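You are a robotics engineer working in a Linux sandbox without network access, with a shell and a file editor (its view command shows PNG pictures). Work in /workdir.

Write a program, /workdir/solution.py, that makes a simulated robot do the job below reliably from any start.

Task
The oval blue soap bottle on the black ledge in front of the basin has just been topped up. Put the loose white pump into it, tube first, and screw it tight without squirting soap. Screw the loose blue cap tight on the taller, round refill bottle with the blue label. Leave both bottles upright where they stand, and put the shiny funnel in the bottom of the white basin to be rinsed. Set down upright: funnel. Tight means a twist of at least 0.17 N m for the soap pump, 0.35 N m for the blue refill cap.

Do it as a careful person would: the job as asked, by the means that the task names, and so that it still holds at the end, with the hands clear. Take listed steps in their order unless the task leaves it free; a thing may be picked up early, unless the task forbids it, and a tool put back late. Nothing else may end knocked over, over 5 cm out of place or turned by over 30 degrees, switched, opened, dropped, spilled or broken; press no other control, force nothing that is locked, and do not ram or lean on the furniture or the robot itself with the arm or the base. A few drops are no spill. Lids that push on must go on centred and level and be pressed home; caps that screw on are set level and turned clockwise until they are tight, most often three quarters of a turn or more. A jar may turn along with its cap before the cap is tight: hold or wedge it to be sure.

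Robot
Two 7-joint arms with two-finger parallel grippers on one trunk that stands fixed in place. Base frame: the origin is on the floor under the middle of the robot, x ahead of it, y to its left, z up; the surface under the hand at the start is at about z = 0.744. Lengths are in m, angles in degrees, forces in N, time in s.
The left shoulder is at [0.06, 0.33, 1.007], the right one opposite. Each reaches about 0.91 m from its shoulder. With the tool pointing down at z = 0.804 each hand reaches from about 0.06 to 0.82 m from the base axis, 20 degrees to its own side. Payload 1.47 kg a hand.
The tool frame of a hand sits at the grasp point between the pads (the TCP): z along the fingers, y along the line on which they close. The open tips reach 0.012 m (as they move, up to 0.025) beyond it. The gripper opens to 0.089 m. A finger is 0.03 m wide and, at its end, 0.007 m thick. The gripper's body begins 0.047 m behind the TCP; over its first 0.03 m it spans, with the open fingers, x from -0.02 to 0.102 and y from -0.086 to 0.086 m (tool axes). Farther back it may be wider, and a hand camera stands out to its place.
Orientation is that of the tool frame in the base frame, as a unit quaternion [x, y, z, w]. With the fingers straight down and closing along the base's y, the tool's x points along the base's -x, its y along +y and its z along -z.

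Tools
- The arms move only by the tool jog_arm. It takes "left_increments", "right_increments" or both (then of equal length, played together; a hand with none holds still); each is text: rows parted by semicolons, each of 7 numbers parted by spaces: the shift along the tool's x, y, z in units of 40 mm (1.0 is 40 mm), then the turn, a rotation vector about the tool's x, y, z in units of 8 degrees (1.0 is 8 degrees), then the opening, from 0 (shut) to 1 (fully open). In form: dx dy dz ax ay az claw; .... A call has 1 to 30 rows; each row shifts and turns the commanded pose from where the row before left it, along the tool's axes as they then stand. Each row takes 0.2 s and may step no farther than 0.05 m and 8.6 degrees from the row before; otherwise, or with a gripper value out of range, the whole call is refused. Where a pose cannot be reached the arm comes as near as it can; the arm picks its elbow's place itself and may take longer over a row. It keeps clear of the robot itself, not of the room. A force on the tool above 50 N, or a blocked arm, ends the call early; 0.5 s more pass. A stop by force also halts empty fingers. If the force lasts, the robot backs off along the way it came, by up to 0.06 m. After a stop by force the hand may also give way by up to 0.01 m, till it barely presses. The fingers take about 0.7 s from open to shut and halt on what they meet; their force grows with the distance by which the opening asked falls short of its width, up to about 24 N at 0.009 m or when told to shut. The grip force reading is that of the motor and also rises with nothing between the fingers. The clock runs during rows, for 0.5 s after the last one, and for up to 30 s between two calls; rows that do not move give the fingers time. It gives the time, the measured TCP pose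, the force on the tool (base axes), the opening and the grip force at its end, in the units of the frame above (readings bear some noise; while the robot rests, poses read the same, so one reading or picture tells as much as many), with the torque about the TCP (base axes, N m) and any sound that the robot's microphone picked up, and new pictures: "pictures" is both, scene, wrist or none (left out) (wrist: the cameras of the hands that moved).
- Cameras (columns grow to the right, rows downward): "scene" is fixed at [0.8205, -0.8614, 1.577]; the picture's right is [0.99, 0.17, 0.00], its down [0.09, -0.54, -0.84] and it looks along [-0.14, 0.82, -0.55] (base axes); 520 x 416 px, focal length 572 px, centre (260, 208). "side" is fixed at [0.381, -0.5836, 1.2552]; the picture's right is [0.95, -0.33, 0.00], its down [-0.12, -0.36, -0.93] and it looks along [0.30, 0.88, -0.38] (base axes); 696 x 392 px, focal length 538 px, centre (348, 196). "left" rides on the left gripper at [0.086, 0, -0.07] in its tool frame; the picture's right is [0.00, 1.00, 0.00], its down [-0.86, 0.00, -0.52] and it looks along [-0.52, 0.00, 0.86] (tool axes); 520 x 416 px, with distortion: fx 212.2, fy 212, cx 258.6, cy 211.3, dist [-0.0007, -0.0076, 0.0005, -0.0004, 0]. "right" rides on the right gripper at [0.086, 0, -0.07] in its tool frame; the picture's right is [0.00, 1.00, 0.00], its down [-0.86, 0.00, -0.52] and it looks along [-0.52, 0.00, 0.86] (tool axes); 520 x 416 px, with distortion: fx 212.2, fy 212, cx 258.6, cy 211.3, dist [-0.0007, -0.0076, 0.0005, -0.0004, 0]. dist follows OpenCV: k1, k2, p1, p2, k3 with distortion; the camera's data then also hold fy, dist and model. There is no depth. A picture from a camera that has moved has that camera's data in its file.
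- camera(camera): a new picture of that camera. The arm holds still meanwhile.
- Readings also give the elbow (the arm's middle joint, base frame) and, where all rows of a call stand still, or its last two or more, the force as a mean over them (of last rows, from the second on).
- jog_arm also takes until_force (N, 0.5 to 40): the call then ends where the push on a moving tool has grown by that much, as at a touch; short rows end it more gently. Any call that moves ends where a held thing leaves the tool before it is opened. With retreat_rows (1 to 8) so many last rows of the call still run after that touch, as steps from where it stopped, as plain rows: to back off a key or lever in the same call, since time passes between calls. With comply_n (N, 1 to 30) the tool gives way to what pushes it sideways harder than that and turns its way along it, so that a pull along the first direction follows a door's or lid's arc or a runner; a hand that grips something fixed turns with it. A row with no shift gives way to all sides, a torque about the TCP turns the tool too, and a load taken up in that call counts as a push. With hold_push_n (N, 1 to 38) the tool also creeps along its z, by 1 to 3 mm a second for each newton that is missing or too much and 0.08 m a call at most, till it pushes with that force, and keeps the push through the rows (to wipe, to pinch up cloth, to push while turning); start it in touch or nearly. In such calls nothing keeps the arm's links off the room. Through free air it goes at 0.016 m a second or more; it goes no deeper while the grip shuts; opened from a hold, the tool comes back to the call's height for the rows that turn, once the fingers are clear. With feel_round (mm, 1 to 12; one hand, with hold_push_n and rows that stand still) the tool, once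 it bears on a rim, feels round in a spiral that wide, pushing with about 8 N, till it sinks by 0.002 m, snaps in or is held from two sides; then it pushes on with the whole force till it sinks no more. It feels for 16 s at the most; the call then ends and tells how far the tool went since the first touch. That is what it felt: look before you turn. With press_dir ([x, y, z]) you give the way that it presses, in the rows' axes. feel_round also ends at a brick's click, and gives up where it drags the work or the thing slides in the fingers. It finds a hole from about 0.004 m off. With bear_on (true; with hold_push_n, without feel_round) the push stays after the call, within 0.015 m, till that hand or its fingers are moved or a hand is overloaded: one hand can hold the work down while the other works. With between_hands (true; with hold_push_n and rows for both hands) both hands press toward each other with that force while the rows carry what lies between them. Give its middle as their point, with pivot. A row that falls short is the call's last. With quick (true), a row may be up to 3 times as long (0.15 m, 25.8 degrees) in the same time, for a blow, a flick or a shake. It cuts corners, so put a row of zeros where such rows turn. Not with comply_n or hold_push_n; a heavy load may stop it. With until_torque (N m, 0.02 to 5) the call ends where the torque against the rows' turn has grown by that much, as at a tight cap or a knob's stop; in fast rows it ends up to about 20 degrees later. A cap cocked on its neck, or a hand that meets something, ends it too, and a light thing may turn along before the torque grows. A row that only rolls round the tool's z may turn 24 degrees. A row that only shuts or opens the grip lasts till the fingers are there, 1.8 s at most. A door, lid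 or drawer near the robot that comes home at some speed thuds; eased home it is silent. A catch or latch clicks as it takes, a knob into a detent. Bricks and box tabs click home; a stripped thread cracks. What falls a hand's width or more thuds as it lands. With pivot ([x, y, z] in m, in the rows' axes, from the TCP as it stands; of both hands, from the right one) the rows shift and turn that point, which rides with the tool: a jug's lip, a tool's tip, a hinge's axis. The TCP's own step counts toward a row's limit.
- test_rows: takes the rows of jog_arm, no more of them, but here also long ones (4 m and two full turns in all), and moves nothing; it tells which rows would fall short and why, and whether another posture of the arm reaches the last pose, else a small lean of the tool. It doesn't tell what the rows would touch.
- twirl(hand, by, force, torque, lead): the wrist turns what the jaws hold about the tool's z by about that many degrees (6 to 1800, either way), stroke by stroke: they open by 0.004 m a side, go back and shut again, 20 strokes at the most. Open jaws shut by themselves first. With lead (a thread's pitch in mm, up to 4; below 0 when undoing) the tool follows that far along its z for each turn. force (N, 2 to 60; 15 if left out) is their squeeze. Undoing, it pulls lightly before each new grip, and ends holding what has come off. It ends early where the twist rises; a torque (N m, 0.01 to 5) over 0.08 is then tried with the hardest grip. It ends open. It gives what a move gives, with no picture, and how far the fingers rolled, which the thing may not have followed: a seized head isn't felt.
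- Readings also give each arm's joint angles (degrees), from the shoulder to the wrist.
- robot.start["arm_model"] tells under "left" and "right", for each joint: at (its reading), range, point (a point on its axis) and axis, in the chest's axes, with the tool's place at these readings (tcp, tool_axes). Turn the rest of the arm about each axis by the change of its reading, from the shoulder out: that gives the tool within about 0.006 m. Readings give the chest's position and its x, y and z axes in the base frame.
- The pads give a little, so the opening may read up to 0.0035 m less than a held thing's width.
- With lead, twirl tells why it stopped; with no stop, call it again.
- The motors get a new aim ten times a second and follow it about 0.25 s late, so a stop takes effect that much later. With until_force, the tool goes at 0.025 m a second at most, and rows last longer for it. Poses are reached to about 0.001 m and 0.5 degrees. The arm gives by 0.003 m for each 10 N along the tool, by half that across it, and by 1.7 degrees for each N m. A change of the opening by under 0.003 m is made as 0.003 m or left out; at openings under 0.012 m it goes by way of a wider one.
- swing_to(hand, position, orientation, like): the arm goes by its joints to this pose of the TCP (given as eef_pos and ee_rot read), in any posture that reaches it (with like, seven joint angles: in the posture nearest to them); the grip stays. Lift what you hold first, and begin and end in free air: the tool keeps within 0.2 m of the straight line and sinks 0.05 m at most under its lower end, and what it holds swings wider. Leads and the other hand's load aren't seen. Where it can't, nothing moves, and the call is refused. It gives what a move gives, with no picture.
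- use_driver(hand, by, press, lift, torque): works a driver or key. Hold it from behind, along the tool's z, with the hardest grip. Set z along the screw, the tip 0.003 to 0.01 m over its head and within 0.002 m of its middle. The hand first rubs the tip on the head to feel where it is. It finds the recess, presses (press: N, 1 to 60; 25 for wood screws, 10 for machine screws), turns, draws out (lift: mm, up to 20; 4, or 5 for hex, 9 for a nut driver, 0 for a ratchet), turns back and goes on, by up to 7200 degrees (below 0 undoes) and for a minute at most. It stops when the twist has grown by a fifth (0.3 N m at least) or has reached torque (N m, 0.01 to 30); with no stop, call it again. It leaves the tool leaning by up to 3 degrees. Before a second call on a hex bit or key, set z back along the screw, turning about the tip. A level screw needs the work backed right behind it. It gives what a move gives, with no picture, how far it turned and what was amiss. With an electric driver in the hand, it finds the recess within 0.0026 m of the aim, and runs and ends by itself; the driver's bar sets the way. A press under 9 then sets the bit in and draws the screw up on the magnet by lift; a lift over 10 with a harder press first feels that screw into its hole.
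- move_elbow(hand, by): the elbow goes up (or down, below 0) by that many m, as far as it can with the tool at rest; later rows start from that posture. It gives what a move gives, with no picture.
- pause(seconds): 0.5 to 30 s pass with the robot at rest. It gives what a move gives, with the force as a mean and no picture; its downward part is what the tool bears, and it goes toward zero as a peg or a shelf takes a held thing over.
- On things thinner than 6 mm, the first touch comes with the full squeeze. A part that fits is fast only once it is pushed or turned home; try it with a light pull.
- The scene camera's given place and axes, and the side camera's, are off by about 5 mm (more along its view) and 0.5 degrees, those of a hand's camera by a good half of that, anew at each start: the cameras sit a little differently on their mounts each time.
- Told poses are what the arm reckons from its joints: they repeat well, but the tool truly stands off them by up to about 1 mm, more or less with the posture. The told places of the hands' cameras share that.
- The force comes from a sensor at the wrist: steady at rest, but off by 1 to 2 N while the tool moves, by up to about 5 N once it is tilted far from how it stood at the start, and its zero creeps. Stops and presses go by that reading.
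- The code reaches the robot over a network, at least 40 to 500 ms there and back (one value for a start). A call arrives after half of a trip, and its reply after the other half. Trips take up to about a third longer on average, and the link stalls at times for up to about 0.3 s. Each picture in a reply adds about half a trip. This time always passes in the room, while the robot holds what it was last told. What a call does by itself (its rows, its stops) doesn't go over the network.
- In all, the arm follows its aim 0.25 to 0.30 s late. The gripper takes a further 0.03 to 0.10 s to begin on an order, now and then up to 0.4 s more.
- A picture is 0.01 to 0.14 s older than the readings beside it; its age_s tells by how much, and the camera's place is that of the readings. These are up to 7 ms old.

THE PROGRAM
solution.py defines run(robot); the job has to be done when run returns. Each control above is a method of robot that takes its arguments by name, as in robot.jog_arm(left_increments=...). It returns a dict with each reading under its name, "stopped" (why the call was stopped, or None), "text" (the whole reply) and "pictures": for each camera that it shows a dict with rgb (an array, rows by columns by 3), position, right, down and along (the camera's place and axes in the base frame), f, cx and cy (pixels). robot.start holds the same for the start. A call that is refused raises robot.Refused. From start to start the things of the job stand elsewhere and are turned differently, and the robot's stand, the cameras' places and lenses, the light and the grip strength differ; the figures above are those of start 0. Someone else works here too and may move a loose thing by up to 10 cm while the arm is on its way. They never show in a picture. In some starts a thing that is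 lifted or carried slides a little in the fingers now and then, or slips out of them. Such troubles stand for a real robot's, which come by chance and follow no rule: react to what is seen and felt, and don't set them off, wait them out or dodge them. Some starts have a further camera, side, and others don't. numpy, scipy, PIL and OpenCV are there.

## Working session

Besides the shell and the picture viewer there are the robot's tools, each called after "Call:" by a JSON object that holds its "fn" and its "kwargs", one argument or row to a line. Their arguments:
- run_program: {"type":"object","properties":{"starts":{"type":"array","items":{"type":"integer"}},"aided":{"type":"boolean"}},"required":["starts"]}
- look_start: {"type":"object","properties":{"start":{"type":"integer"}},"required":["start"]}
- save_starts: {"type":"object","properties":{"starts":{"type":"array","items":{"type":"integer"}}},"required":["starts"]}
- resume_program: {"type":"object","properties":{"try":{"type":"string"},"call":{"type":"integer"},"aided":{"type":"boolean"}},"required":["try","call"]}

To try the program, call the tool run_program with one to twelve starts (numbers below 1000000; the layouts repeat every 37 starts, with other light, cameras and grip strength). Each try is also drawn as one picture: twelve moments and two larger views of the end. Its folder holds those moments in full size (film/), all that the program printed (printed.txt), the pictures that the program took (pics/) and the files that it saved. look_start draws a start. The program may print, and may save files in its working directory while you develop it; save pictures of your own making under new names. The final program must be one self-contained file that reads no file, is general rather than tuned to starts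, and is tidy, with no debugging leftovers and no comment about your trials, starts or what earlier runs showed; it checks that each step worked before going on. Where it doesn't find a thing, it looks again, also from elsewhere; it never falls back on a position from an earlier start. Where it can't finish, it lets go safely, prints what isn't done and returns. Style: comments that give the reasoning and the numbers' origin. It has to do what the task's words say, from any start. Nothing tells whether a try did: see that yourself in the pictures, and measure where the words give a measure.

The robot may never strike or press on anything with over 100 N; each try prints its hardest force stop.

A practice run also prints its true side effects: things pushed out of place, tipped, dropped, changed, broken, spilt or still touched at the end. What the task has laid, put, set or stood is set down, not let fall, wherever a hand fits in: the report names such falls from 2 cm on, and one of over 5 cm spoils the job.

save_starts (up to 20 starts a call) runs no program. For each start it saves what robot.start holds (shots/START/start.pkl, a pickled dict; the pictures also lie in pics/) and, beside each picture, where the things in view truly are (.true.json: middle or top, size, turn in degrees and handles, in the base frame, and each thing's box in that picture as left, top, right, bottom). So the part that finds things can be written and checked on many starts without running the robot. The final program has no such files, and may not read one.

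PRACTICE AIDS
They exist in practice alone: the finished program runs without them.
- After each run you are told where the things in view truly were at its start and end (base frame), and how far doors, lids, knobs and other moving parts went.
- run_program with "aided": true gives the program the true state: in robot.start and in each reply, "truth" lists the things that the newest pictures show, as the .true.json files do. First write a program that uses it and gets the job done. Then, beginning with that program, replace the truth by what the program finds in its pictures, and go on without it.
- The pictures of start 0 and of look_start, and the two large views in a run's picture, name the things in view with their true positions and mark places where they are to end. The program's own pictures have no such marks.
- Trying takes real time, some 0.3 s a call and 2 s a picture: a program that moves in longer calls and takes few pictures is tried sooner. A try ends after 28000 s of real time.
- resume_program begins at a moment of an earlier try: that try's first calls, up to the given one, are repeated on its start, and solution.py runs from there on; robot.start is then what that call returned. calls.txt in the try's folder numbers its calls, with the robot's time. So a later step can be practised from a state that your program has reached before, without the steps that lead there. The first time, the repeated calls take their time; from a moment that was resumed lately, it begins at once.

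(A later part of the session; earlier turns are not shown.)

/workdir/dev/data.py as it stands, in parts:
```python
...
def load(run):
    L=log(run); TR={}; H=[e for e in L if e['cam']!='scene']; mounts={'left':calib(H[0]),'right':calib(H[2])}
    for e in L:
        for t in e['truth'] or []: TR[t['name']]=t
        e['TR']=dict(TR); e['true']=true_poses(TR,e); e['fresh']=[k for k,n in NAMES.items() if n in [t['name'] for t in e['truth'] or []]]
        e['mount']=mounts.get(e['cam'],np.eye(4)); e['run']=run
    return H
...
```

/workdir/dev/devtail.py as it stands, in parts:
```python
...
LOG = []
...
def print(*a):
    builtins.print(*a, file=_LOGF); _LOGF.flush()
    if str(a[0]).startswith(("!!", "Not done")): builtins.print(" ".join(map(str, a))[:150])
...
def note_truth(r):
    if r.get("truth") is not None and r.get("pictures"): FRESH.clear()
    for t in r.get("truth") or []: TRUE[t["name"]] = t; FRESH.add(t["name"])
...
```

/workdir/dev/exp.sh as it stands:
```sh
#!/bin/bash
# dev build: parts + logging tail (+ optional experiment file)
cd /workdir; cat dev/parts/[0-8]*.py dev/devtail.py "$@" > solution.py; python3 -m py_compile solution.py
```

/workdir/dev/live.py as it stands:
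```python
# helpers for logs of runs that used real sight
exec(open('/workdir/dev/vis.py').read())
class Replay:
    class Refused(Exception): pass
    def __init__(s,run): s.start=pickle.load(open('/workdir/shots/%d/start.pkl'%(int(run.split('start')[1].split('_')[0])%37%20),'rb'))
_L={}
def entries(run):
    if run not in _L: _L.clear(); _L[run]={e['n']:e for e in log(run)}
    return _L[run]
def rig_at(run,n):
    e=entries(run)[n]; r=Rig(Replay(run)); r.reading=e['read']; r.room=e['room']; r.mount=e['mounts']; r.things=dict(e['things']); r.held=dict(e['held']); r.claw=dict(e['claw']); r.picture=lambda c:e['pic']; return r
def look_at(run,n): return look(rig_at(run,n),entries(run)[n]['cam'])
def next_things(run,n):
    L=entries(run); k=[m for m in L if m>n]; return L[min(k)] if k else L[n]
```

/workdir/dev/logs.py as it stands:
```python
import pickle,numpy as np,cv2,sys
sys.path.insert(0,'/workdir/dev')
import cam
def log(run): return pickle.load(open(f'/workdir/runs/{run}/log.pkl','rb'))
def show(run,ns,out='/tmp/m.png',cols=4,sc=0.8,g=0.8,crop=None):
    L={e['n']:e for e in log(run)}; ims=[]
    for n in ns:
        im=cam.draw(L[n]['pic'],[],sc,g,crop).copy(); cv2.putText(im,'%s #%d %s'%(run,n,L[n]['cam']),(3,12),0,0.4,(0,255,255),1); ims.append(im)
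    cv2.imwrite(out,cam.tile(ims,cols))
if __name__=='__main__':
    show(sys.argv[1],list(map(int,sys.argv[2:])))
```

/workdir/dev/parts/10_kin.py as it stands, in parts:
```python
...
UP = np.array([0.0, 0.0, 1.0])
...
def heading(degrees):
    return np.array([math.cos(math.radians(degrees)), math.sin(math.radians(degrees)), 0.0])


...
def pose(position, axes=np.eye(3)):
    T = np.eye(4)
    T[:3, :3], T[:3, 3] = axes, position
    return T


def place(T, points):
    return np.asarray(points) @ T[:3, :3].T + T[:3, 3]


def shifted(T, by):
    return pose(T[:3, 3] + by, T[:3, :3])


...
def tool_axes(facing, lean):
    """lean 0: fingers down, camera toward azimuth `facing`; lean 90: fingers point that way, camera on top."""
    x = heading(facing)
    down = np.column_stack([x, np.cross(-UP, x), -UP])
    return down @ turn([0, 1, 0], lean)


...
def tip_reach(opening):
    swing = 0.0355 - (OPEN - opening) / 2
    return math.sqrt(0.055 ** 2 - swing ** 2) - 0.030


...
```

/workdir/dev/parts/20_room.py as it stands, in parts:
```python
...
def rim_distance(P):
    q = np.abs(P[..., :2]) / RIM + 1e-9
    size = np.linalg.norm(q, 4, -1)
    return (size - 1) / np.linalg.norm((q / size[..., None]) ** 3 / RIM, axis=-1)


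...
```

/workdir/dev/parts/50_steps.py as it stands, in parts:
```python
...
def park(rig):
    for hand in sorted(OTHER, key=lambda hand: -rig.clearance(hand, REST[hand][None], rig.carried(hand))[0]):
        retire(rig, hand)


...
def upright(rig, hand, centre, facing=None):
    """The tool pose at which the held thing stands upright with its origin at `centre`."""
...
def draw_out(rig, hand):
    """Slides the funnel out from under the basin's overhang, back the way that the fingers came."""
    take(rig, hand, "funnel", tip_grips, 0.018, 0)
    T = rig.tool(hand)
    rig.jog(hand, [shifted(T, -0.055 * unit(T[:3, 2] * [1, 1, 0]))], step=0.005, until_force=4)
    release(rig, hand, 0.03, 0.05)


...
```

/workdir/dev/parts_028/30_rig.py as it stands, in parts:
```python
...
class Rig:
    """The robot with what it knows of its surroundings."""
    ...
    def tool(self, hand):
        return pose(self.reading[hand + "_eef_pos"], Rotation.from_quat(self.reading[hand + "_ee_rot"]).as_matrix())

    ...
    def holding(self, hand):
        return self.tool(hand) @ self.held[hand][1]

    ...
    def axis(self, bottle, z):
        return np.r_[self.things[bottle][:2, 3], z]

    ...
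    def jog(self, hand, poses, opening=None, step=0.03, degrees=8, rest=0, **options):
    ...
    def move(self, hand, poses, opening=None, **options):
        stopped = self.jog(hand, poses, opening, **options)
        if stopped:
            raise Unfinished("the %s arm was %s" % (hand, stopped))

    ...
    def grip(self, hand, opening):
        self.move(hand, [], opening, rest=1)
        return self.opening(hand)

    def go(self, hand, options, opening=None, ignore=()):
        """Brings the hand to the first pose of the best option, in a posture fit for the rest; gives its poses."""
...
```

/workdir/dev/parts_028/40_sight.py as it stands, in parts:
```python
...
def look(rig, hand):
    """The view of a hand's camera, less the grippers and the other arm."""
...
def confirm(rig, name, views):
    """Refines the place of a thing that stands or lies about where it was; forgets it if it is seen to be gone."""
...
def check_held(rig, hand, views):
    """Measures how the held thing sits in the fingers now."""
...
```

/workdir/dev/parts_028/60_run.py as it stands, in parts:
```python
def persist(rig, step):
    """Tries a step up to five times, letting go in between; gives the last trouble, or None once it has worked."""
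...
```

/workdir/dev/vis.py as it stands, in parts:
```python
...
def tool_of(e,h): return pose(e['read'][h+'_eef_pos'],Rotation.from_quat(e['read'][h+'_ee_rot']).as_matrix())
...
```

```bash
cd /workdir; sed -n '205,210p' runs/028_start45/calls.txt | cut -c1-120; cat > dev/res.py <<'E'


def resumed(robot, run, n):
    e = {e['n']: e for e in pickle.load(open('/workdir/runs/%s/log.pkl' % run, 'rb'))}[n]
    if 'arm_model' not in robot.start:
        robot.start['arm_model'] = pickle.load(open('/workdir/shots/%d/start.pkl' % (int(run.split('start')[1].split('_')[0]) % 37 % 20), 'rb'))['arm_model']
    r = Rig(robot); r.room = e['room']; r.mount = e['mounts']; r.things = dict(e['things']); r.held = dict(e['held']); r.claw = dict(e['claw']); r.turned = e['turned']; r.way_back = e['way_back']
    return r
def run(robot):
    note_truth(robot.start)
    try: experiment(robot)
    finally: print('cpu', time.process_time()); pickle.dump(LOG, open("log.pkl", "wb"))
E
cat > /tmp/e1.py <<'E'
def experiment(robot):
    rig = resumed(robot, '028_start45', 208)
    park(rig)
    draw_out(rig, 'left')
    # probe the wall with shut fingers
    for y, facing, z, lean in ((0.08, 0, 0.806, 65), (0.08, 0, 0.79, 50), (0.12, -5, 0.82, 65), (0.08, 0, 0.85, 65)):
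        R = tool_axes(facing, lean)
        def at(x): return rig.room @ pose([x, y, z] + R @ [-0.0138, 0, -tip_reach(0)], R)
        rig.go('left', [(0, [at(-0.20)])], 0.0)
        rig.jog('left', [at(-0.15)], step=0.001, until_force=2)
        P = place(np.linalg.inv(rig.room) @ rig.tool('left'), [[0.0138, s * 0.0075, tip_reach(0) - 0.0005] for s in (-1, 1)])
        print('!! probe', np.round(P[0], 4), np.round(rim_distance(P), 4), rig.reading['left_contact_force'])
        rig.move('left', [at(-0.20)])
    rig.grip('left', 0.03)
    print('!!', persist(rig, rinse_funnel)); park(rig)
E
dev/exp.sh dev/res.py /tmp/e1.py
```

```text
205 381.3 s swing_to
206 382.9 s jog_arm
207 383.1 s camera
208 387.3 s camera
209 391.0 s camera
210 394.6 s camera
```

Call:
{"fn": "resume_program", "kwargs": {
  "try": "028_start45",
  "call": 208,
  "aided": true
}}

```text
start 45: the program crashed; ended at 415 s after 19 calls; force stops 0; side effects: none; picture: runs/029_start45/film.png
truly, at the start (base frame, m): blue soap bottle middle [0.516, 0.207, 0.805], turned -96.0 degrees; soap refill bottle middle [0.536, 0.019, 0.83], turned -118.0 degrees; funnel middle [0.55, 0.382, 0.783], turned 91.0 degrees; basin top [0.766, 0.22, 0.78], turned -90.0 degrees; soap pump head middle [0.504, 0.089, 0.755], slid to -0.0 (shut 0.0, open 0.011); soap pump middle [0.538, 0.165, 0.758], turned -19.0 degrees; blue refill cap middle [0.5, 0.29, 0.753], turned -90.0 degrees
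truly, at the end (base frame, m): blue soap bottle middle [0.519, 0.207, 0.805], turned -96.0 degrees; soap refill bottle middle [0.536, 0.02, 0.83], turned -118.0 degrees; funnel middle [0.549, 0.421, 0.783], turned 90.0 degrees; basin top [0.766, 0.22, 0.78], turned -90.0 degrees; soap pump head middle [0.516, 0.216, 0.895], slid to -0.0 (shut 0.0, open 0.011); soap pump middle [0.519, 0.207, 0.813], turned -167.0 degrees; spare pump head middle [0.521, -0.401, 0.895], slid to -0.0 (shut 0.0, open 0.011); spare pump middle [0.53, -0.4, 0.813], turned -82.0 degrees; blue refill cap middle [0.536, 0.02, 0.91], turned -109.0 degrees; clear spare bottle middle [0.53, -0.4, 0.805], turned -82.0 degrees
truly, parts that move: soap pump head slides from 0 (shut) to 11 (open) mm: -0 at the start, -0 to -0 on the way, -0 at the end; spare pump head slides from 0 (shut) to 11 (open) mm: -0 at the start, -0 to -0 on the way, -0 at the end; tap knob turns from 0 (shut) to 90 (open) degrees: 0 at the start, 0 to 0 on the way, 0 at the end
Traceback (most recent call last):
  File "solution.py", line 1255, in run
    try: experiment(robot)
         ~~~~~~~~~~^^^^^^^
  File "solution.py", line 1265, in experiment
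    rig.go('left', [(0, [at(-0.20)])], 0.0)
    ~~~~~~^^^^^^^^^^^^^^^^^^^^^^^^^^^^^^^^^
  File "solution.py", line 495, in go
    raise Unfinished("the %s arm finds no free way" % hand)
<run_path>.Unfinished: the left arm finds no free way
```

```bash
cd /workdir; cut -c1-200 runs/029_start45/log.txt; python3 dev/logs.py 029_start45 $(grep snap runs/029_start45/log.txt | sed 's/#\([0-9]*\).*/\1/')
```

```text
#1 389.2 swing_to right  [0.4628, -0.1628, 1.1069] q [11, -15, 22, 114, -23, 76, 44] dq 2 F [-0.3, 0.6, -0.5] M [-0.1, -0.07, -0.01] w 0.0888 0.0  
#2 391.1 swing_to right  [0.3577, -0.3042, 1.176] q [5, -30, 0, 110, 0, 100, 0] dq 0 F [0.2, 0.3, -0.5] M [-0.04, 0.02, -0.01] w 0.0888 0.1  
== take left funnel cpu 1
#3 392.2 jog_arm left  [0.3493, 0.2729, 1.2273] q [-42, -38, 30, 100, 15, 108, 0]  F [0.2, 1.0, 0.6] M [-0.15, 0.03, 0.0] w 0.0185 0.0  
#4 394.8 swing_to left  [0.4883, 0.1781, 1.1907] q [-47, -34, 39, 111, 46, 79, -29] dq 4 F [0.0, 0.8, 0.0] M [-0.1, -0.02, -0.05] w 0.0185 0.0  
#5 396.4 swing_to left  [0.5969, 0.2054, 1.1767] q [-57, -30, 50, 121, 81, 51, -61] dq 4 F [0.2, 1.2, 0.4] M [-0.03, 0.01, -0.14] w 0.0185 0.1  
#6 398.1 swing_to left  [0.6188, 0.3517, 1.0923] q [-70, -30, 63, 132, 117, 27, -93] dq 1 F [0.1, 1.0, 0.7] M [0.01, 0.07, -0.12] w 0.0185 0.2  
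#7 399.5 swing_to left  [0.5201, 0.3338, 0.8521] q [-88, -16, 88, 146, 108, 28, -103] dq 1 F [0.3, 0.7, 1.1] M [-0.01, 0.09, -0.06] w 0.0185 0.2  
#8 400.8 swing_to left  [0.5373, 0.4155, 0.8499] q [-107, -26, 96, 146, 129, 36, -124] dq 2 F [-0.1, 0.3, 0.4] M [0.0, 0.01, -0.03] w 0.0185 0.2  
#9 401.7 jog_arm left  [0.5373, 0.414, 0.8498] q [-106, -26, 96, 146, 130, 36, -124]  F [0.2, 0.7, 0.6] M [-0.03, 0.07, -0.07] w 0.0185 0.0  
#10 snap left 
   confirm funnel 0.73/84 [0.6036 0.4085 0.744 ] az -0 tilt 0.0 d [ 0.6 -0.5  0. ] ERR [-0.4 -1.   0. ] tilt 0 
#11 404.5 jog_arm left {'until_force': 5} [0.5696, 0.4113, 0.8227] q [-118, -35, 109, 140, 134, 41, -121]  F [0.0, 0.6, 0.3] M [-0.03, 0.03, -0.06] w 0.0185 0.0  
#12 snap left 
   confirm funnel 0.64/89 [0.604  0.4091 0.744 ] az -0 tilt 0.0 d [0.4 0.7 0. ] ERR [ 0.  -0.4  0. ] tilt 0 
#13 406.2 jog_arm left {'until_force': 5} [0.5838, 0.4107, 0.8115] q [-122, -38, 113, 137, 136, 42, -120]  F [0.1, 0.9, 0.5] M [-0.05, 0.05, -0.09] w 0.0185 0.0  
#14 407.3 jog_arm left  [0.5837, 0.4108, 0.8113] q [-122, -38, 113, 137, 136, 42, -120]  F [0.2, 0.8, 0.4] M [-0.03, 0.05, -0.07] w 0.0109 27.6  
#15 408.2 jog_arm left  [0.5837, 0.4108, 0.8113] q [-122, -38, 113, 137, 136, 42, -120]  F [0.1, 0.9, 0.6] M [-0.05, 0.07, -0.1] w 0.0109 27.4  
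#16 411.1 jog_arm left {'until_force': 4} [0.5284, 0.4158, 0.8113] q [-114, -32, 105, 147, 136, 43, -127]  F [0.2, 1.0, 0.6] M [-0.06, 0.07, -0.11] w 0.0109 28.3  
#17 412.2 jog_arm left  [0.5286, 0.4158, 0.8113] q [-114, -32, 105, 147, 136, 43, -127]  F [0.5, 0.9, 0.6] M [-0.04, 0.1, -0.09] w 0.03 0.1  
#18 413.2 jog_arm left  [0.491, 0.4194, 0.8433] q [-94, -24, 83, 154, 130, 38, -128]  F [0.4, 1.0, 0.5] M [-0.05, 0.08, -0.1] w 0.03 0.0  
#19 414.5 jog_arm left  [0.4912, 0.4192, 0.8434] q [-94, -24, 83, 154, 130, 38, -128]  F [0.3, 0.7, 0.3] M [-0.03, 0.05, -0.07] w 0.0 22.6  
cpu 1.93075922
```

View /tmp/m.png

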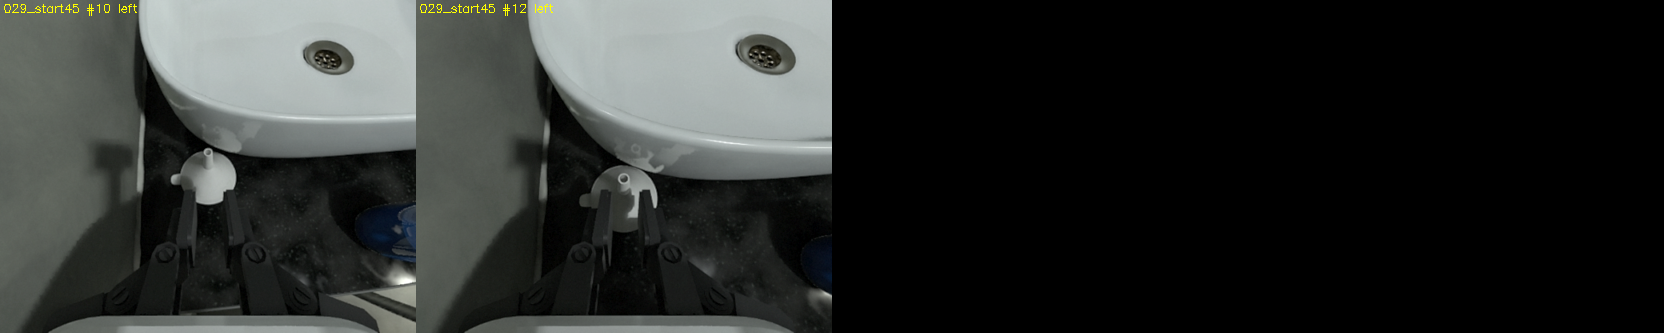

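```bash
cd /workdir; cat > /tmp/e1.py <<'E'
def experiment(robot):
    rig = resumed(robot, '028_start45', 208)
    park(rig)
    print('!!', persist(rig, rinse_funnel))
    for y, facing, z, lean in ((0.10, -5, 0.806, 50), (0.10, -5, 0.79, 35), (0.10, -5, 0.85, 50), (0.17, -10, 0.806, 50), (0.2, 0, 0.806, 65), (0.2, 0, 0.825, 65)):
        R = tool_axes(facing, lean)
        def at(x): return rig.room @ pose([x, y, z] + R @ [-0.0138, 0, -tip_reach(0)], R)
        try: rig.go('left', [(0, [at(-0.20)])], 0.0)
        except Unfinished: print('!! no way', y, z); continue
        rig.jog('left', [at(-0.11)], step=0.001, until_force=2)
        P = place(np.linalg.inv(rig.room) @ rig.tool('left'), [[0.0138, s * 0.0075, tip_reach(0) - 0.0005] for s in (-1, 1)])
        print('!! probe', np.round(P[0], 4), np.round(rim_distance(P), 4), rig.reading['left_contact_force'])
        rig.move('left', [at(-0.20)])
    park(rig)
E
dev/exp.sh dev/res.py /tmp/e1.py
```

```text
(no output)
```

Call:
{"fn": "resume_program", "kwargs": {
  "try": "028_start45",
  "call": 208,
  "aided": true
}}

```text
start 45: the program ran to its end; ended at 514 s after 61 calls; force stops 0; side effects: none; picture: runs/030_start45/film.png
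truly, at the start (base frame, m): blue soap bottle middle [0.516, 0.207, 0.805], turned -96.0 degrees; soap refill bottle middle [0.536, 0.019, 0.83], turned -118.0 degrees; funnel middle [0.55, 0.382, 0.783], turned 91.0 degrees; basin top [0.766, 0.22, 0.78], turned -90.0 degrees; soap pump head middle [0.504, 0.089, 0.755], slid to -0.0 (shut 0.0, open 0.011); soap pump middle [0.538, 0.165, 0.758], turned -19.0 degrees; blue refill cap middle [0.5, 0.29, 0.753], turned -90.0 degrees
truly, at the end (base frame, m): blue soap bottle middle [0.519, 0.207, 0.805], turned -96.0 degrees; soap refill bottle middle [0.536, 0.02, 0.83], turned -118.0 degrees; funnel middle [0.741, 0.153, 0.82], turned 45.0 degrees; basin top [0.766, 0.22, 0.78], turned -90.0 degrees; spare pump head middle [0.521, -0.401, 0.895], slid to -0.0 (shut 0.0, open 0.011); soap pump head middle [0.516, 0.216, 0.895], slid to -0.0 (shut 0.0, open 0.011); spare pump middle [0.53, -0.4, 0.813], turned -82.0 degrees; soap pump middle [0.519, 0.207, 0.813], turned -167.0 degrees; clear spare bottle middle [0.53, -0.4, 0.805], turned -82.0 degrees; blue refill cap middle [0.536, 0.02, 0.91], turned -109.0 degrees
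truly, parts that move: soap pump head slides from 0 (shut) to 11 (open) mm: -0 at the start, -0 to -0 on the way, -0 at the end; tap knob turns from 0 (shut) to 90 (open) degrees: 0 at the start, 0 to 0 on the way, 0 at the end; spare pump head slides from 0 (shut) to 11 (open) mm: -0 at the start, -0 to -0 on the way, -0 at the end
!! None
!! probe [-0.1665  0.1079  0.8069] [-0.0071 -0.0066] [-0.2, 0.5, 0.7]
!! probe [-0.1606  0.1078  0.7892] [-0.013  -0.0126] [-0.3, 0.8, 0.5]
!! probe [-0.172   0.1081  0.8491] [-0.0016 -0.0011] [-0.1, 0.6, 0.7]
!! probe [-0.1496  0.1781  0.8063] [-0.0092 -0.0122] [0.4, 1.0, 0.3]
!! no way 0.2 0.806
!! no way 0.2 0.825
```

```bash
cd /workdir; sed -n '/== thread_tube/,/== hold/p' runs/028_start43/log.txt | cut -c1-175 | sed 's/ q \[[^]]*\]//; s/jog_arm right//' | head -60; cat dev/pecks.py; python3 dev/pecks.py 5 runs/028*
```

```text
== thread_tube right cpu 13
#41 79.7   [0.6449, 0.1536, 0.9984]  F [0.9, 0.2, 0.3] M [-0.07, 0.08, 0.0] w 0.0281 27.7  
#42 80.5   [0.6449, 0.1531, 0.9986]  F [0.8, 0.0, 0.1] M [-0.07, 0.05, 0.0] w 0.0281 28.1  
#43 snap right 
   check_held pump 0.57/219 [0.6657 0.1565 0.9896] az -88 tilt 0.7 d [ 0.8 -0.2 -1.7] ERR [ 0.2  0.5 -0.9] tilt 1 
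   confirm soap 0.48/44 [0.6663 0.1575 0.744 ] az 85 tilt 0.0 d [1.1 0.7 0. ] ERR [0.3 0.5 0. ] tilt 0 
#44 81.6   [0.6465, 0.1484, 0.9923]  F [0.6, 0.1, 0.1] M [-0.07, 0.06, -0.01] w 0.0281 28.3  
#45 snap right 
   check_held pump 0.58/221 [0.6677 0.152  0.983 ] az -90 tilt 0.1 d [ 0.4  0.2 -0.1] ERR [ 0.7  0.  -0.5] tilt 0 
   confirm soap 0.49/62 [0.6663 0.157  0.744 ] az 85 tilt 0.0 d [-0.  -0.5  0. ] ERR [0.3 0.  0. ] tilt 0 
#46 83.9  {'until_force': 3} [0.645, 0.1477, 0.9662]  F [0.8, 0.2, 0.0] M [-0.07, 0.04, -0.01] w 0.0281 27.4  
#47 snap right 
   check_held pump 0.58/215 [0.6655 0.1512 0.9567] az -90 tilt 1.0 d [-0.6 -0.1 -0.2] ERR [ 0.5  0.2 -0.8] tilt 0 
   confirm soap 0.48/87 [0.6663 0.1573 0.744 ] az 85 tilt 0.0 d [0. 0. 0.] ERR [0.3 0.3 0. ] tilt 0 
#48 86.7  {'until_force': 3} [0.6456, 0.154, 0.9303]  F [0.6, 0.1, 0.0] M [-0.06, 0.04, -0.01] w 0.0281 27.7  
#49 snap right 
   check_held pump 0.56/190 [0.6653 0.1575 0.9223] az -91 tilt 0.3 d [-1.  -0.1  1.1] ERR [-0.7 -0.  -0.2] tilt 1 
   confirm soap 0.52/79 [0.6658 0.157  0.744 ] az 85 tilt 0.0 d [-0.5 -0.3  0. ] ERR [-0.2  0.   0. ] tilt 0 
#50 89.3  {'until_force': 3} [0.6465, 0.1534, 0.894]  F [0.6, -0.1, 0.2] M [-0.06, 0.06, 0.02] w 0.0281 27.6  
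== seat right pump cpu 13
#51 snap right 
   check_held pump 0.53/157 [0.6682 0.1569 0.8842] az -87 tilt 0.8 d [ 2.  -0.  -1.9] ERR [ 1.2  0.4 -2.3] tilt 1 
#52 90.5  {'until_force': 3} [0.6444, 0.154, 0.8894]  F [0.7, 0.0, 0.2] M [-0.06, 0.06, 0.0] w 0.0281 28.2  
#53 snap right 
   check_held pump 0.54/160 [0.6659 0.1574 0.8798] az -88 tilt 0.5 d [-0.3  0.1  0.3] ERR [ 0.8  0.4 -1.7] tilt 1 
#54 91.5  {'until_force': 3} [0.6455, 0.1541, 0.8897]  F [0.6, 0.3, 0.0] M [-0.06, 0.03, -0.03] w 0.0281 27.7  
#55 94.0  {'until_force': 3} [0.645, 0.1531, 0.8817]  F [0.6, 0.3, 0.5] M [-0.06, 0.04, -0.01] w 0.0281 28.1 stopped in row 9 (
#56 94.9   [0.6442, 0.1533, 0.8886]  F [0.7, 0.1, 0.0] M [-0.06, 0.03, -0.01] w 0.0281 28.0  
#57 97.5  {'until_force': 3} [0.6443, 0.1541, 0.8818]  F [0.4, 0.2, 1.0] M [-0.07, 0.02, 0.0] w 0.0281 27.7 stopped in row 10 (
#58 99.0   [0.6439, 0.1549, 0.8893]  F [0.6, -0.1, 0.1] M [-0.06, 0.05, 0.01] w 0.0281 27.9  
#59 101.6  {'until_force': 3} [0.6455, 0.1528, 0.8813]  F [0.9, 0.6, 0.0] M [-0.06, 0.05, 0.0] w 0.0281 27.9 stopped in row 10 
#60 102.4   [0.6453, 0.1519, 0.89]  F [0.7, 0.1, -0.1] M [-0.06, 0.01, -0.01] w 0.0281 28.1  
#61 105.0  {'until_force': 3} [0.6453, 0.1552, 0.8821]  F [0.7, 0.2, 0.8] M [-0.07, 0.05, -0.01] w 0.0281 27.8 stopped in row 1
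#62 105.8   [0.6451, 0.1549, 0.8888]  F [0.8, 0.0, 0.1] M [-0.06, 0.04, -0.01] w 0.0281 27.8  
#63 108.5  {'until_force': 3} [0.6439, 0.1534, 0.8817]  F [0.7, 0.1, 0.9] M [-0.07, 0.04, -0.01] w 0.0281 28.1 stopped in row 1
#64 109.3   [0.643, 0.1536, 0.8885]  F [0.7, 0.0, -0.1] M [-0.05, 0.01, 0.0] w 0.0281 28.3  
#65 112.1  {'until_force': 3} [0.6462, 0.1531, 0.8816]  F [0.5, 0.1, 0.3] M [-0.07, 0.08, 0.01] w 0.0281 27.9 stopped in row 11
#66 112.9   [0.6465, 0.1528, 0.8886]  F [0.7, 0.1, -0.1] M [-0.06, 0.02, -0.02] w 0.0281 28.1  
#67 115.8  {'until_force': 3} [0.6435, 0.1555, 0.8822]  F [0.5, 0.4, 0.9] M [-0.07, 0.05, -0.03] w 0.0281 27.9 stopped in row 1
#68 116.6   [0.6435, 0.155, 0.8881]  F [0.6, 0.1, 0.1] M [-0.07, 0.05, -0.02] w 0.0281 27.7  
#69 119.6  {'until_force': 3} [0.645, 0.1527, 0.8817]  F [1.2, 0.3, 0.6] M [-0.06, 0.04, 0.0] w 0.0281 27.3 stopped in row 12 (
#70 120.3   [0.6444, 0.1525, 0.8891]  F [0.9, 0.2, 0.2] M [-0.07, 0.06, -0.02] w 0.0281 27.7  
#71 123.0  {'until_force': 3} [0.6469, 0.1545, 0.8822]  F [1.0, 0.2, 0.9] M [-0.07, 0.06, 0.0] w 0.0281 27.5 stopped in row 10 
#72 123.8   [0.6465, 0.1544, 0.8889]  F [0.7, 0.0, 0.0] M [-0.06, 0.03, 0.01] w 0.0281 27.3  
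#73 126.6  {'until_force': 3} [0.6429, 0.1545, 0.8817]  F [0.7, 0.1, 0.9] M [-0.06, 0.05, 0.01] w 0.0281 28.1 stopped in row 11
#74 127.4   [0.6427, 0.1541, 0.8891]  F [0.6, 0.0, 0.0] M [-0.06, 0.04, -0.01] w 0.0281 27.7  
#75 130.3  {'until_force': 3} [0.6458, 0.1516, 0.8819]  F [0.8, 0.0, 0.8] M [-0.06, 0.07, 0.04] w 0.0281 27.8 stopped in row 11
#76 131.0   [0.6455, 0.1513, 0.8893]  F [0.6, -0.1, 0.1] M [-0.06, 0.05, 0.01] w 0.0281 28.0  
#77 133.9  {'until_force': 3} [0.6456, 0.1563, 0.8824]  F [1.1, 0.2, 1.1] M [-0.07, 0.03, 0.0] w 0.0281 27.4 stopped in row 12 
#78 134.7   [0.6453, 0.1563, 0.8883]  F [0.8, -0.1, 0.3] M [-0.06, 0.07, 0.01] w 0.0281 27.9  
#79 137.8  {'until_force': 3} [0.6433, 0.1523, 0.8817]  F [1.1, -0.1, 1.2] M [-0.07, 0.04, 0.04] w 0.0281 27.6 stopped in row 13
#80 138.8   [0.643, 0.152, 0.8888]  F [0.8, 0.0, -0.1] M [-0.06, 0.03, 0.01] w 0.0281 27.6  
#81 141.7  {'until_force': 3} [0.6476, 0.1533, 0.8822]  F [0.9, 0.1, 1.1] M [-0.06, 0.06, 0.03] w 0.0281 27.8 stopped in row 12 
#82 142.5   [0.6474, 0.1531, 0.8894]  F [0.8, 0.0, 0.1] M [-0.06, 0.04, 0.01] w 0.0281 27.4  
#83 snap right 
   check_held pump 0.53/156 [0.6688 0.1568 0.8797] az -89 tilt 0.2 d [ 0.   0.2 -0. ] ERR [ 1.8  0.8 -1.8] tilt 1 
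#84 143.4  {'until_force': 3} [0.6449, 0.1539, 0.8895]  F [1.0, -0.2, 0.2] M [-0.07, 0.06, 0.04] w 0.0281 27.9  
#85 145.8  {'until_force': 3} [0.6443, 0.1535, 0.8817]  F [0.7, 0.0, 0.8] M [-0.08, 0.05, -0.01] w 0.0281 27.9 stopped in row 9 
#86 146.6   [0.6443, 0.1533, 0.889]  F [0.8, 0.1, 0.1] M [-0.06, 0.04, -0.02] w 0.0281 28.1  
#87 148.9  {'until_force': 3} [0.6443, 0.1545, 0.882]  F [0.8, 0.1, 0.9] M [-0.07, 0.08, 0.03] w 0.0281 27.9 stopped in row 9 (r
import sys,re,numpy as np
def num(s): return [float(x) for x in re.findall(r'-?\d+\.?\d*',s)]
for d in sorted(sys.argv[2:]):
    L=open(d+'/log.txt').read().split('\n'); sec=''; P=[]; notes=[]
    for l in L:
        if l.startswith('=='):
            if sec.startswith('seat') and len(P)>=int(sys.argv[1]):
                P=np.array(P); D=(P[:-1]-P[-1])*1000
                print(d[9:],sec.split()[2],len(P),'mean off',D[:,:2].mean(0).round(1),'nearest',np.sort(np.linalg.norm(D[:,:2],axis=1))[:5].round(1),'dz',D[:,2].min().round(1),D[:,2].max().round(1)); print('    ',' | '.join(notes))
            sec=l[3:]; P=[]; notes=[]
        elif sec.startswith('seat') and 'stopped in row' in l and 'until_force' in l: P.append(num(re.search(r'\} (\[.*?\])',l).group(1)))
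        elif sec.startswith('seat') and 'check_held' in l: notes.append('%d: '%len(P)+re.sub(r' +',' ',re.search(r'tilt [\d.]+',l).group(0)[5:]+l[l.find('ERR')+3:]))
start37 cap 30 mean off [ 0.9 -1.2] nearest [0.2 0.9 1.  1.1 1.3] dz 10.5 11.1
     0: 0.3 [-0.7 0.7 -0.3] tilt 0  | 0: 0.5 [-1.1 0.6 -0.7] tilt 0  | 14: 0.4 [-1.7 0.9 -0.7] tilt 0  | 28: 0.3 [-2. 0.2 -0.4] tilt 1  | 28: 0.5 [-1.2 0.6 -0.5] tilt 1  | 30: 1.0 [-1. 0.6 -0.8] tilt 0 
start38 pump 5 mean off [1.4 0.6] nearest [0.9 1.4 1.9 2.7] dz 9.4 9.5
     0: 0.4 [ 0.4 -0.3 0.4] tilt 1  | 0: 0.4 [-0.3 -0.5 0.5] tilt 1  | 5: 1.2 [ 0.5 0.3 -0. ] tilt 0 
start43 pump 29 mean off [-0.2  0.1] nearest [0.5 0.9 0.9 0.9 0.9] dz 8.1 9.2
     0: 0.8 [ 1.2 0.4 -2.3] tilt 1  | 0: 0.5 [ 0.8 0.4 -1.7] tilt 1  | 14: 0.2 [ 1.8 0.8 -1.8] tilt 1  | 28: 0.3 [ 1.3 0.5 -1.8] tilt 1  | 28: 0.6 [ 1.3 0.4 -1.7] tilt 1  | 29: 0.7 [ 2.3 0. -2.7] tilt 1 
start49 cap 12 mean off [-0.7 -2.6] nearest [1.3 1.5 2.1 2.7 2.8] dz 10.7 11.2
     0: 0.6 [1.4 1.1 0.4] tilt 3  | 0: 0.8 [ 0.1 1.8 -0.6] tilt 2  | 12: 1.4 [-0.5 1.1 -0.5] tilt 0 
start50 pump 6 mean off [-1.7  0.8] nearest [0.9 1.5 2.4 2.5 2.8] dz 8.4 8.9
     0: 0.2 [ 1.5 -0.8 -0.8] tilt 2  | 0: 0.6 [ 2.1 -0.9 -2. ] tilt 2  | 6: 1.0 [ 2.3 -0.6 -1.3] tilt 1 
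start52 cap 16 mean off [-0.1 -0.8] nearest [0.6 0.7 0.9 1.  1.3] dz 10.8 11.3
     0: 0.3 [ 1.1 -0.9 0.6] tilt 0  | 0: 1.1 [ 0.9 -0.1 0.6] tilt 1  | 14: 0.9 [ 0.9 -0.3 0.3] tilt 1  | 14: 0.9 [ 1.1 -0.5 0.5] tilt 1  | 16: 0.8 [ 0.8 -0.4 0. ] tilt 0 
```

```bash
cd /workdir; grep -n -B1 -A3 "== hold" runs/028_start43/log.txt | head -8 | cut -c1-200;  sed -n '/== seat right/,/== hold/p' runs/028_start43/log.txt | tail -7 | cut -c1-175; cat > /tmp/e1.py <<'E'
def experiment(robot):
    rig = resumed(robot, '028_start43', 53); h = 'right'
    check_held(rig, h, [look(rig, h)])
    T = upright(rig, h, rig.axis('soap', 0.88))
    def wrench():
        F = np.array(rig.reading[h + '_contact_force']); return F, np.array(rig.reading[h + '_wrist_torque']) + np.cross(rig.tool(h)[:3, 3] - rig.holding(h)[:3, 3], F)
    for r, a in [(r, a) for r in (0.003, 0.0015) for a in range(0, 360, 60)]:
        A = shifted(T, r * heading(a))
        rig.jog(h, [A], rest=8); F0, M0 = wrench()
        rig.jog(h, [shifted(A, -0.01 * UP)], step=0.0015, until_force=3); z = rig.tool(h)[2, 3]
        rig.jog(h, [shifted(rig.tool(h), -0.0012 * UP)], rest=8); F, M = wrench(); F -= F0; M -= M0
        print('!!', r, a, np.round(rig.tool(h)[:3, 3] * 1000, 1), '%.1f' % (z * 1000), 'F', np.round(F, 1), 'cop', np.round(np.array([-M[1], M[0]]) / F[2] * 1000, 1))
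        rig.jog(h, [shifted(rig.tool(h), (A[2, 3] - rig.tool(h)[2, 3]) * UP)])
    check_held(rig, h, [look(rig, h)])
E
dev/exp.sh dev/res.py /tmp/e1.py
```

```text
150-#120 200.8 jog_arm right  [0.586, 0.143, 0.8792] q [57, 40, -4, 103, -126, 58, 152]  F [0.8, -0.2, 0.3] M [-0.07, 0.07, 0.03] w 0.0451 0.2  
151:== hold right pump cpu 14
152-#121 202.2 jog_arm right  [0.6032, 0.1648, 0.7929] q [59, 66, -1, 77, -111, 74, 146]  F [0.9, 0.4, 0.9] M [-0.05, 0.1, -0.06] w 0.0451 0.1  
153-#122 203.5 jog_arm right  [0.6032, 0.1627, 0.7908] q [59, 66, -1, 77, -111, 74, 146]  F [0.7, 0.0, 0.5] M [-0.06, 0.08, -0.02] w 0.0888 0.1  
154-#123 snap right 
--
218-== close_refill cpu 18
219:== hold right cap cpu 18
#116 195.2 jog_arm right {'until_force': 3} [0.6449, 0.1531, 0.8896] q [53, 46, -6, 91, -127, 51, 149]  F [0.8, 0.0, 0.2] M [-0.06, 0.07, 0.02] w 0.0281 28.0  
#117 198.6 jog_arm right {'until_force': 3} [0.6452, 0.1536, 0.8732] q [53, 48, -6, 90, -128, 52, 150]  F [0.9, -0.7, 1.4] M [-0.07, 0.13, 0.07] w 0.0281 27.7 stopped in row 1
#118 snap right 
   check_held pump 0.50/154 [0.6678 0.1575 0.8618] az -87 tilt 0.7 d [ 1.4  0.2 -1.7] ERR [ 2.3  0.  -2.7] tilt 1 
#119 199.8 jog_arm right  [0.6452, 0.1536, 0.8731] q [53, 48, -6, 90, -128, 52, 150]  F [0.7, -0.4, 0.8] M [-0.08, 0.13, 0.06] w 0.0451 0.1  
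#120 200.8 jog_arm right  [0.586, 0.143, 0.8792] q [57, 40, -4, 103, -126, 58, 152]  F [0.8, -0.2, 0.3] M [-0.07, 0.07, 0.03] w 0.0451 0.2  
== hold right pump cpu 14
```

Call:
{"fn": "resume_program", "kwargs": {
  "try": "028_start43",
  "call": 53,
  "aided": true
}}

```text
start 43: the program ran to its end; ended at 187 s after 50 calls; force stops 0; side effects: soap bottle/cap is still touched; picture: runs/031_start43/film.png
truly, at the start (base frame, m): blue soap bottle middle [0.666, 0.157, 0.805], turned -96.0 degrees; soap refill bottle middle [0.681, -0.016, 0.83], turned -98.0 degrees; funnel middle [0.666, 0.4, 0.783], turned -157.0 degrees; basin top [0.916, 0.17, 0.78], turned -90.0 degrees
truly, at the end (base frame, m): blue soap bottle middle [0.666, 0.157, 0.805], turned -96.0 degrees; soap refill bottle middle [0.681, -0.016, 0.83], turned -98.0 degrees; funnel middle [0.666, 0.4, 0.783], turned -157.0 degrees; basin top [0.916, 0.17, 0.78], turned -90.0 degrees; soap pump middle [0.666, 0.155, 0.835], turned 0.0 degrees; soap pump head middle [0.665, 0.147, 0.917], slid to -0.0 (shut 0.0, open 0.011); blue refill cap middle [0.65, 0.24, 0.753], turned -90.0 degrees; tap knob middle [1.019, 0.166, 1.034], turned to 0.0 degrees (shut 0.0, open 90.0)
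truly, parts that move: spare pump head slides from 0 (shut) to 11 (open) mm: -0 at the start, -0 to -0 on the way, -0 at the end; tap knob turns from 0 (shut) to 90 (open) degrees: 0 at the start, 0 to 0 on the way, 0 at the end; soap pump head slides from 0 (shut) to 11 (open) mm: -0 at the start, -0 to -0 on the way, -0 at the end
!! 0.003 0 [648.  153.6 881.9] 881.9 F [-0.1 -0.2  2.9] cop [-31.6   0.8]
!! 0.003 60 [646.2 156.8 882.7] 882.8 F [-0.4  0.   2.6] cop [ 10.7 -18.8]
!! 0.003 120 [643.5 156.2 881.9] 882.0 F [-0.3 -0.9  2.7] cop [-9.4 -7.4]
!! 0.003 180 [642.2 154.  881.7] 881.7 F [-0.5 -0.7  3. ] cop [-19.9  -4.4]
!! 0.003 240 [643.9 152.  881.9] 881.9 F [-0.3 -0.5  2.9] cop [-17.1   5.2]
!! 0.003 300 [646.8 151.6 882. ] 882.0 F [-0.3 -0.7  3.6] cop [-20.8   4.1]
!! 0.0015 0 [646.8 153.7 881.8] 881.8 F [-0.6 -0.4  3.6] cop [-28.2   3.3]
!! 0.0015 60 [646.1 155.6 881.9] 881.9 F [-0.2  0.1  3. ] cop [-27.6  -3.7]
!! 0.0015 120 [643.9 155.7 881.7] 881.7 F [-0.9  0.1  3.9] cop [-27.  -11.4]
!! 0.0015 180 [643.4 154.1 881.2] 881.3 F [-1.1 -0.6  4.3] cop [-2.8  2.7]
!! 0.0015 240 [644.7 153.2 881.6] 881.7 F [-0.4 -0.6  3.4] cop [-2.8 10.1]
!! 0.0015 300 [645.1 151.9 878.8] 880.0 F [0.3 0.5 0.6] cop [-110.     4.8]
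```

```bash
cd /workdir; cat > /tmp/s1.py <<'E'
exec(open('/workdir/dev/live.py').read())
np.set_printoptions(precision=1)
rows=[]
for d in sorted(glob.glob('runs/02[78]*')):
    run=d[5:]; L=entries(run); ns=[n for n,e in L.items() if e['held']['right'] and e['held']['right'][0]=='pump']
    last=L[ns[-1]]; Tl=tool_of(last,'right'); soap=last['things']['soap'][:3,3]
    out=[((Tl@L[n]['held']['right'][1])[:3,3]-soap-[0,0,.1205])*1000 for n in ns]
    zs=[(tool_of(L[n],'right')@L[n]['held']['right'][1])[2,3] for n in ns]
    print(run[4:].ljust(8),' '.join('%s@%d'%(o,1000*(z-.8645)) for o,z in zip(out[1:],zs)).replace('  ',' '))
E
python3 /tmp/s1.py | cut -c1-250
```

```text
start2   [ 1.3 0.6 -0.3]@126 [ 1.3 0.6 -0.3]@118 [-0.1 0.4 -0.1]@93 [-0.5 0.4 0.3]@55 [-0.  0.4 0.1]@23 [-0.  0.4 -0.1]@14
start3   [ 3. -0.5 1.3]@126 [ 3. -0.6 1.2]@118 [ 2.9 -0.6 1.1]@93 [ 3.2 -0.5 1. ]@55 [ 3.2 -0.4 1.1]@21 [ 3.3 -0.4 0.7]@14
start5   [ 0.1 -0.1 -0. ]@126 [ 0.5 0. -0.5]@119 [-0. -0.2 -0.2]@92 [-0.2 0.  0.1]@56 [-0.3 -0.1 -1.5]@21 [-0.1 0.1 -1.7]@15
start9   [ 0.1 0. -0.1]@125 [ 0.7 0. -0.7]@119 [-0.2 0. -0.2]@93 [-0.8 -0.  0.5]@55 [-0.5 0.2 0.1]@21 [ 0.  0.4 -0.5]@14
start37  [ 0.7 1.1 -1.5]@126 [ 0.8 1.1 -1.4]@118 [ 0.9 1. -1.7]@93 [-0.6 1. -0.8]@55 [ 0.2 1.1 -1.1]@21 [-0.1 1.1 -0.9]@15
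start38  [-1. -0.1 0.3]@126 [-1.2 -0.2 0.5]@118 [-0.9 -0.3 0.2]@93 [-1.3 -0.1 0.5]@56 [-1.  0.1 0.2]@21 [-1.2 -0.2 -0.1]@15
start41  [-1. -0.3 0.4]@126 [-1.2 -0.5 0.3]@118 [-1.6 -0.6 0.6]@93 [-1.3 -0.4 0.4]@55 [-1.1 -0.3 0.2]@21 [-1.1 -0.1 0.3]@15
start43  [-0.2 -0.3 -0.3]@126 [ 0.2 -0.1 -0.4]@118 [-0.4 -0.2 -0.6]@92 [-1.4 -0.2 0.5]@56 [ 0.6 -0.3 -1.3]@21 [ 0.3 -0.2 -1.1]@15 [ 0.3 0. -1.1]@15 [ 0.9 0.2 -2. ]@15 [ 0.1 0.2 -1.1]@14
start44  [ 1.3 -0.8 -0.7]@127 [ 1.5 -0.9 -0.8]@118 [ 0.7 -0.9 -0.4]@93 [ 0.3 -0.7 -0.1]@55 [ 1.1 -0.6 -0.8]@22 [ 1.1 -0.6 -0.8]@14
start45  [ 0.1 -0.3 -0.1]@127 [ 0.3 -0.3 -0.4]@118 [-0.1 -0.3 -0.1]@93 [-0.4 -0.3 0.1]@56 [-0.3 -0.3 -0. ]@21 [-0.1 -0.4 -0.1]@15
start47  [ 0.1 0.1 -0.4]@126 [-0.2 -0. -0.1]@119 [-0.8 -0.1 0. ]@93 [-1.2 0.1 0.4]@56 [-0.7 0.2 0.1]@22 [-0.1 0.1 -0.1]@14
start48  [-0.3 -0.3 -0.2]@125 [-0.4 -0.5 -0.3]@119 [-1. -0.4 -0.1]@93 [-0.8 -0.5 -0.1]@55 [-0.6 -0.4 -0.4]@22 [-0.1 -0.1 -0.7]@14
start49  [-0.5 0.1 0.4]@126 [-0.5 0.  0.2]@118 [-0.8 0.  0.3]@92 [-1.  0.1 0.5]@55 [-0.3 0.1 0. ]@22 [-0.  0.1 -0.3]@15
start50  [ 1.8 -0.9 -0.4]@127 [ 2.1 -0.9 -0.6]@118 [ 2.1 -0.9 -0.6]@93 [ 1.4 -0.9 -0.4]@55 [ 1.6 -0.9 -0.2]@21 [ 1.9 -0.7 -0.6]@14
start51  [-0.4 -0.2 0. ]@126 [-0.3 -0.3 0. ]@118 [-0.3 -0.3 -0.3]@92 [-0.7 -0.3 0.6]@55 [-0.1 -0.2 -0.3]@22 [-0.1 -0.3 0.1]@14
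start52  [-0.2 -0.5 0.2]@126 [-0.3 -0.5 0.3]@118 [-0.9 -0.5 0.6]@93 [-0.6 -0.4 0.5]@55 [-0.3 -0.2 0.3]@21 [-0.3 -0.2 0.4]@14
```

```bash
cd /workdir; cat > /tmp/e1.py <<'E'
def experiment(robot):
    rig = resumed(robot, '028_start43', 53); h = 'right'
    check_held(rig, h, [look(rig, h)])
    T = upright(rig, h, rig.axis('soap', 0.88)); T[:3, 3] = [0.6452, 0.1533, 0.886]
    for stir in (0, 0.0012, 0.002):
      out = []
      for r, a in [(r, a) for r in ((0.0, 0.0007) if stir == 0 else (0.0012, 0.002)) for a in range(0, 360, 60)]:
        A = shifted(T, r * heading(a))
        rig.jog(h, [A], rest=1)
        n = 28
        rig.jog(h, [shifted(A, stir * heading(45 * k) - (0.0035 + 0.0018 * k / n) * UP) for k in range(n)])
        F = rig.reading[h + '_contact_force']
        rig.jog(h, [shifted(A, -0.0075 * UP)], step=0.001, until_force=3)
        out.append('%s%.0f' % ('*' if rig.tool(h)[2, 3] < 0.8802 else '-', F[2]) + ('' if stir else str(np.round((rig.tool(h) - T)[:2, 3] * 1000, 1))))
        rig.jog(h, [shifted(rig.tool(h), (A[2, 3] - rig.tool(h)[2, 3]) * UP)])
      print('!!', stir, *out[:6]); print('!!', stir, *out[6:])
      check_held(rig, h, [look(rig, h)]); confirm(rig, 'soap', [look(rig, h)])
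E
dev/exp.sh dev/res.py /tmp/e1.py
```

```text
(no output)
```

Call:
{"fn": "resume_program", "kwargs": {
  "try": "028_start43",
  "call": 53,
  "aided": true
}}

```text
start 43: the program ran to its end; ended at 430 s after 151 calls; force stops 0; side effects: soap bottle/cap is still touched; picture: runs/032_start43/film.png
truly, at the start (base frame, m): blue soap bottle middle [0.666, 0.157, 0.805], turned -96.0 degrees; soap refill bottle middle [0.681, -0.016, 0.83], turned -98.0 degrees; funnel middle [0.666, 0.4, 0.783], turned -157.0 degrees; basin top [0.916, 0.17, 0.78], turned -90.0 degrees
truly, at the end (base frame, m): blue soap bottle middle [0.665, 0.156, 0.805], turned -97.0 degrees; soap refill bottle middle [0.681, -0.016, 0.83], turned -98.0 degrees; funnel middle [0.666, 0.4, 0.783], turned -157.0 degrees; basin top [0.916, 0.17, 0.78], turned -90.0 degrees; soap pump middle [0.666, 0.155, 0.831], turned -3.0 degrees; soap pump head middle [0.665, 0.146, 0.913], slid to -0.0 (shut 0.0, open 0.011); blue refill cap middle [0.65, 0.24, 0.753], turned -90.0 degrees; tap knob middle [1.019, 0.166, 1.034], turned to 0.0 degrees (shut 0.0, open 90.0)
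truly, parts that move: soap pump head slides from 0 (shut) to 11 (open) mm: -0 at the start, -0 to -0 on the way, -0 at the end; tap knob turns from 0 (shut) to 90 (open) degrees: 0 at the start, 0 to 0 on the way, 0 at the end
!! 0 -4[-0.6  0.5] *0[0.1 0.5] -4[ 0.4 -0.4] -4[0.3 0.1] -4[0.2 0.1] -4[0.3 0.2]
!! 0 -4[ 1.1 -0.1] -4[1.1 0.6] -4[0. 1.] *0[-0.5  0. ] *0[-0.3 -0.7] -3[ 0.7 -0.2]
!! 0.0012 -3 -1 -1 -2 *0 -1
!! 0.0012 -3 -3 -4 -0 -2 -3
!! 0.002 *0 *0 -1 -1 *1 *0
!! 0.002 *0 -1 *0 *0 *1 *0
```

```bash
cd /workdir; ls runs | tail -4; cat > /tmp/e1.py <<'E'
def experiment(robot):
    rig = resumed(robot, '028_start43', 53); h = 'right'
    check_held(rig, h, [look(rig, h)])
    T = upright(rig, h, rig.axis('soap', 0.88)); T[:3, 3] = [0.6450, 0.1533, 0.886]
    for stir, per in (((0.003, 0.003), 45), ((0.0035, 0.001), 45), ((0.0025, 0.0025), 60)):
      out = []
      for r, a in [(r, a) for r in (0.0, 0.0012, 0.0022) for a in range(20, 360, 90)]:
        A = shifted(T, r * heading(a))
        rig.jog(h, [A], rest=1)
        n = 28
        rig.jog(h, [shifted(A, np.interp(k, [0, n], stir) * heading(per * k + a * 3) - (0.0037 + 0.0016 * k / n) * UP) for k in range(n)])
        F = rig.reading[h + '_contact_force']
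        rig.jog(h, [shifted(A, -0.0075 * UP)], step=0.001, until_force=3)
        out.append('%s%.0f' % ('*' if rig.tool(h)[2, 3] < 0.8802 else '-', F[2]))
        rig.jog(h, [shifted(rig.tool(h), (A[2, 3] - rig.tool(h)[2, 3]) * UP)])
      check_held(rig, h, [look(rig, h)]); confirm(rig, 'soap', [look(rig, h)])
      print('!!', stir, per, *out, rig.things['soap'][:2, 3])
E
dev/exp.sh dev/res.py /tmp/e1.py
```

```text
029_start45
030_start45
031_start43
032_start43
```

Call:
{"fn": "resume_program", "kwargs": {
  "try": "028_start43",
  "call": 53,
  "aided": true
}}

```text
start 43: the program ran to its end; ended at 437 s after 151 calls; force stops 0; side effects: soap bottle/cap is still touched; picture: runs/033_start43/film.png
truly, at the start (base frame, m): blue soap bottle middle [0.666, 0.157, 0.805], turned -96.0 degrees; soap refill bottle middle [0.681, -0.016, 0.83], turned -98.0 degrees; funnel middle [0.666, 0.4, 0.783], turned -157.0 degrees; basin top [0.916, 0.17, 0.78], turned -90.0 degrees
truly, at the end (base frame, m): blue soap bottle middle [0.664, 0.155, 0.805], turned -105.0 degrees; soap refill bottle middle [0.681, -0.016, 0.83], turned -98.0 degrees; funnel middle [0.666, 0.4, 0.783], turned -157.0 degrees; basin top [0.916, 0.17, 0.78], turned -90.0 degrees; soap pump middle [0.664, 0.154, 0.828], turned -5.0 degrees; soap pump head middle [0.665, 0.146, 0.91], slid to -0.0 (shut 0.0, open 0.011); blue refill cap middle [0.65, 0.24, 0.753], turned -90.0 degrees; tap knob middle [1.019, 0.166, 1.034], turned to 0.0 degrees (shut 0.0, open 90.0)
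truly, parts that move: soap pump head slides from 0 (shut) to 11 (open) mm: -0 at the start, -0 to -0 on the way, -0 at the end; tap knob turns from 0 (shut) to 90 (open) degrees: 0 at the start, 0 to 0 on the way, 0 at the end
!! (0.003, 0.003) 45 -4 -3 -4 -3 -4 -3 *1 -4 *0 *0 *0 *1 [0.6663 0.1572]
!! (0.0035, 0.001) 45 *0 -3 *1 *0 *0 *0 -3 -4 -0 *1 *0 *1 [0.6663 0.1572]
!! (0.0025, 0.0025) 60 -1 *0 *1 -6 -5 -5 *1 *0 -5 -5 *1 *0 [0.6631 0.153 ]
```

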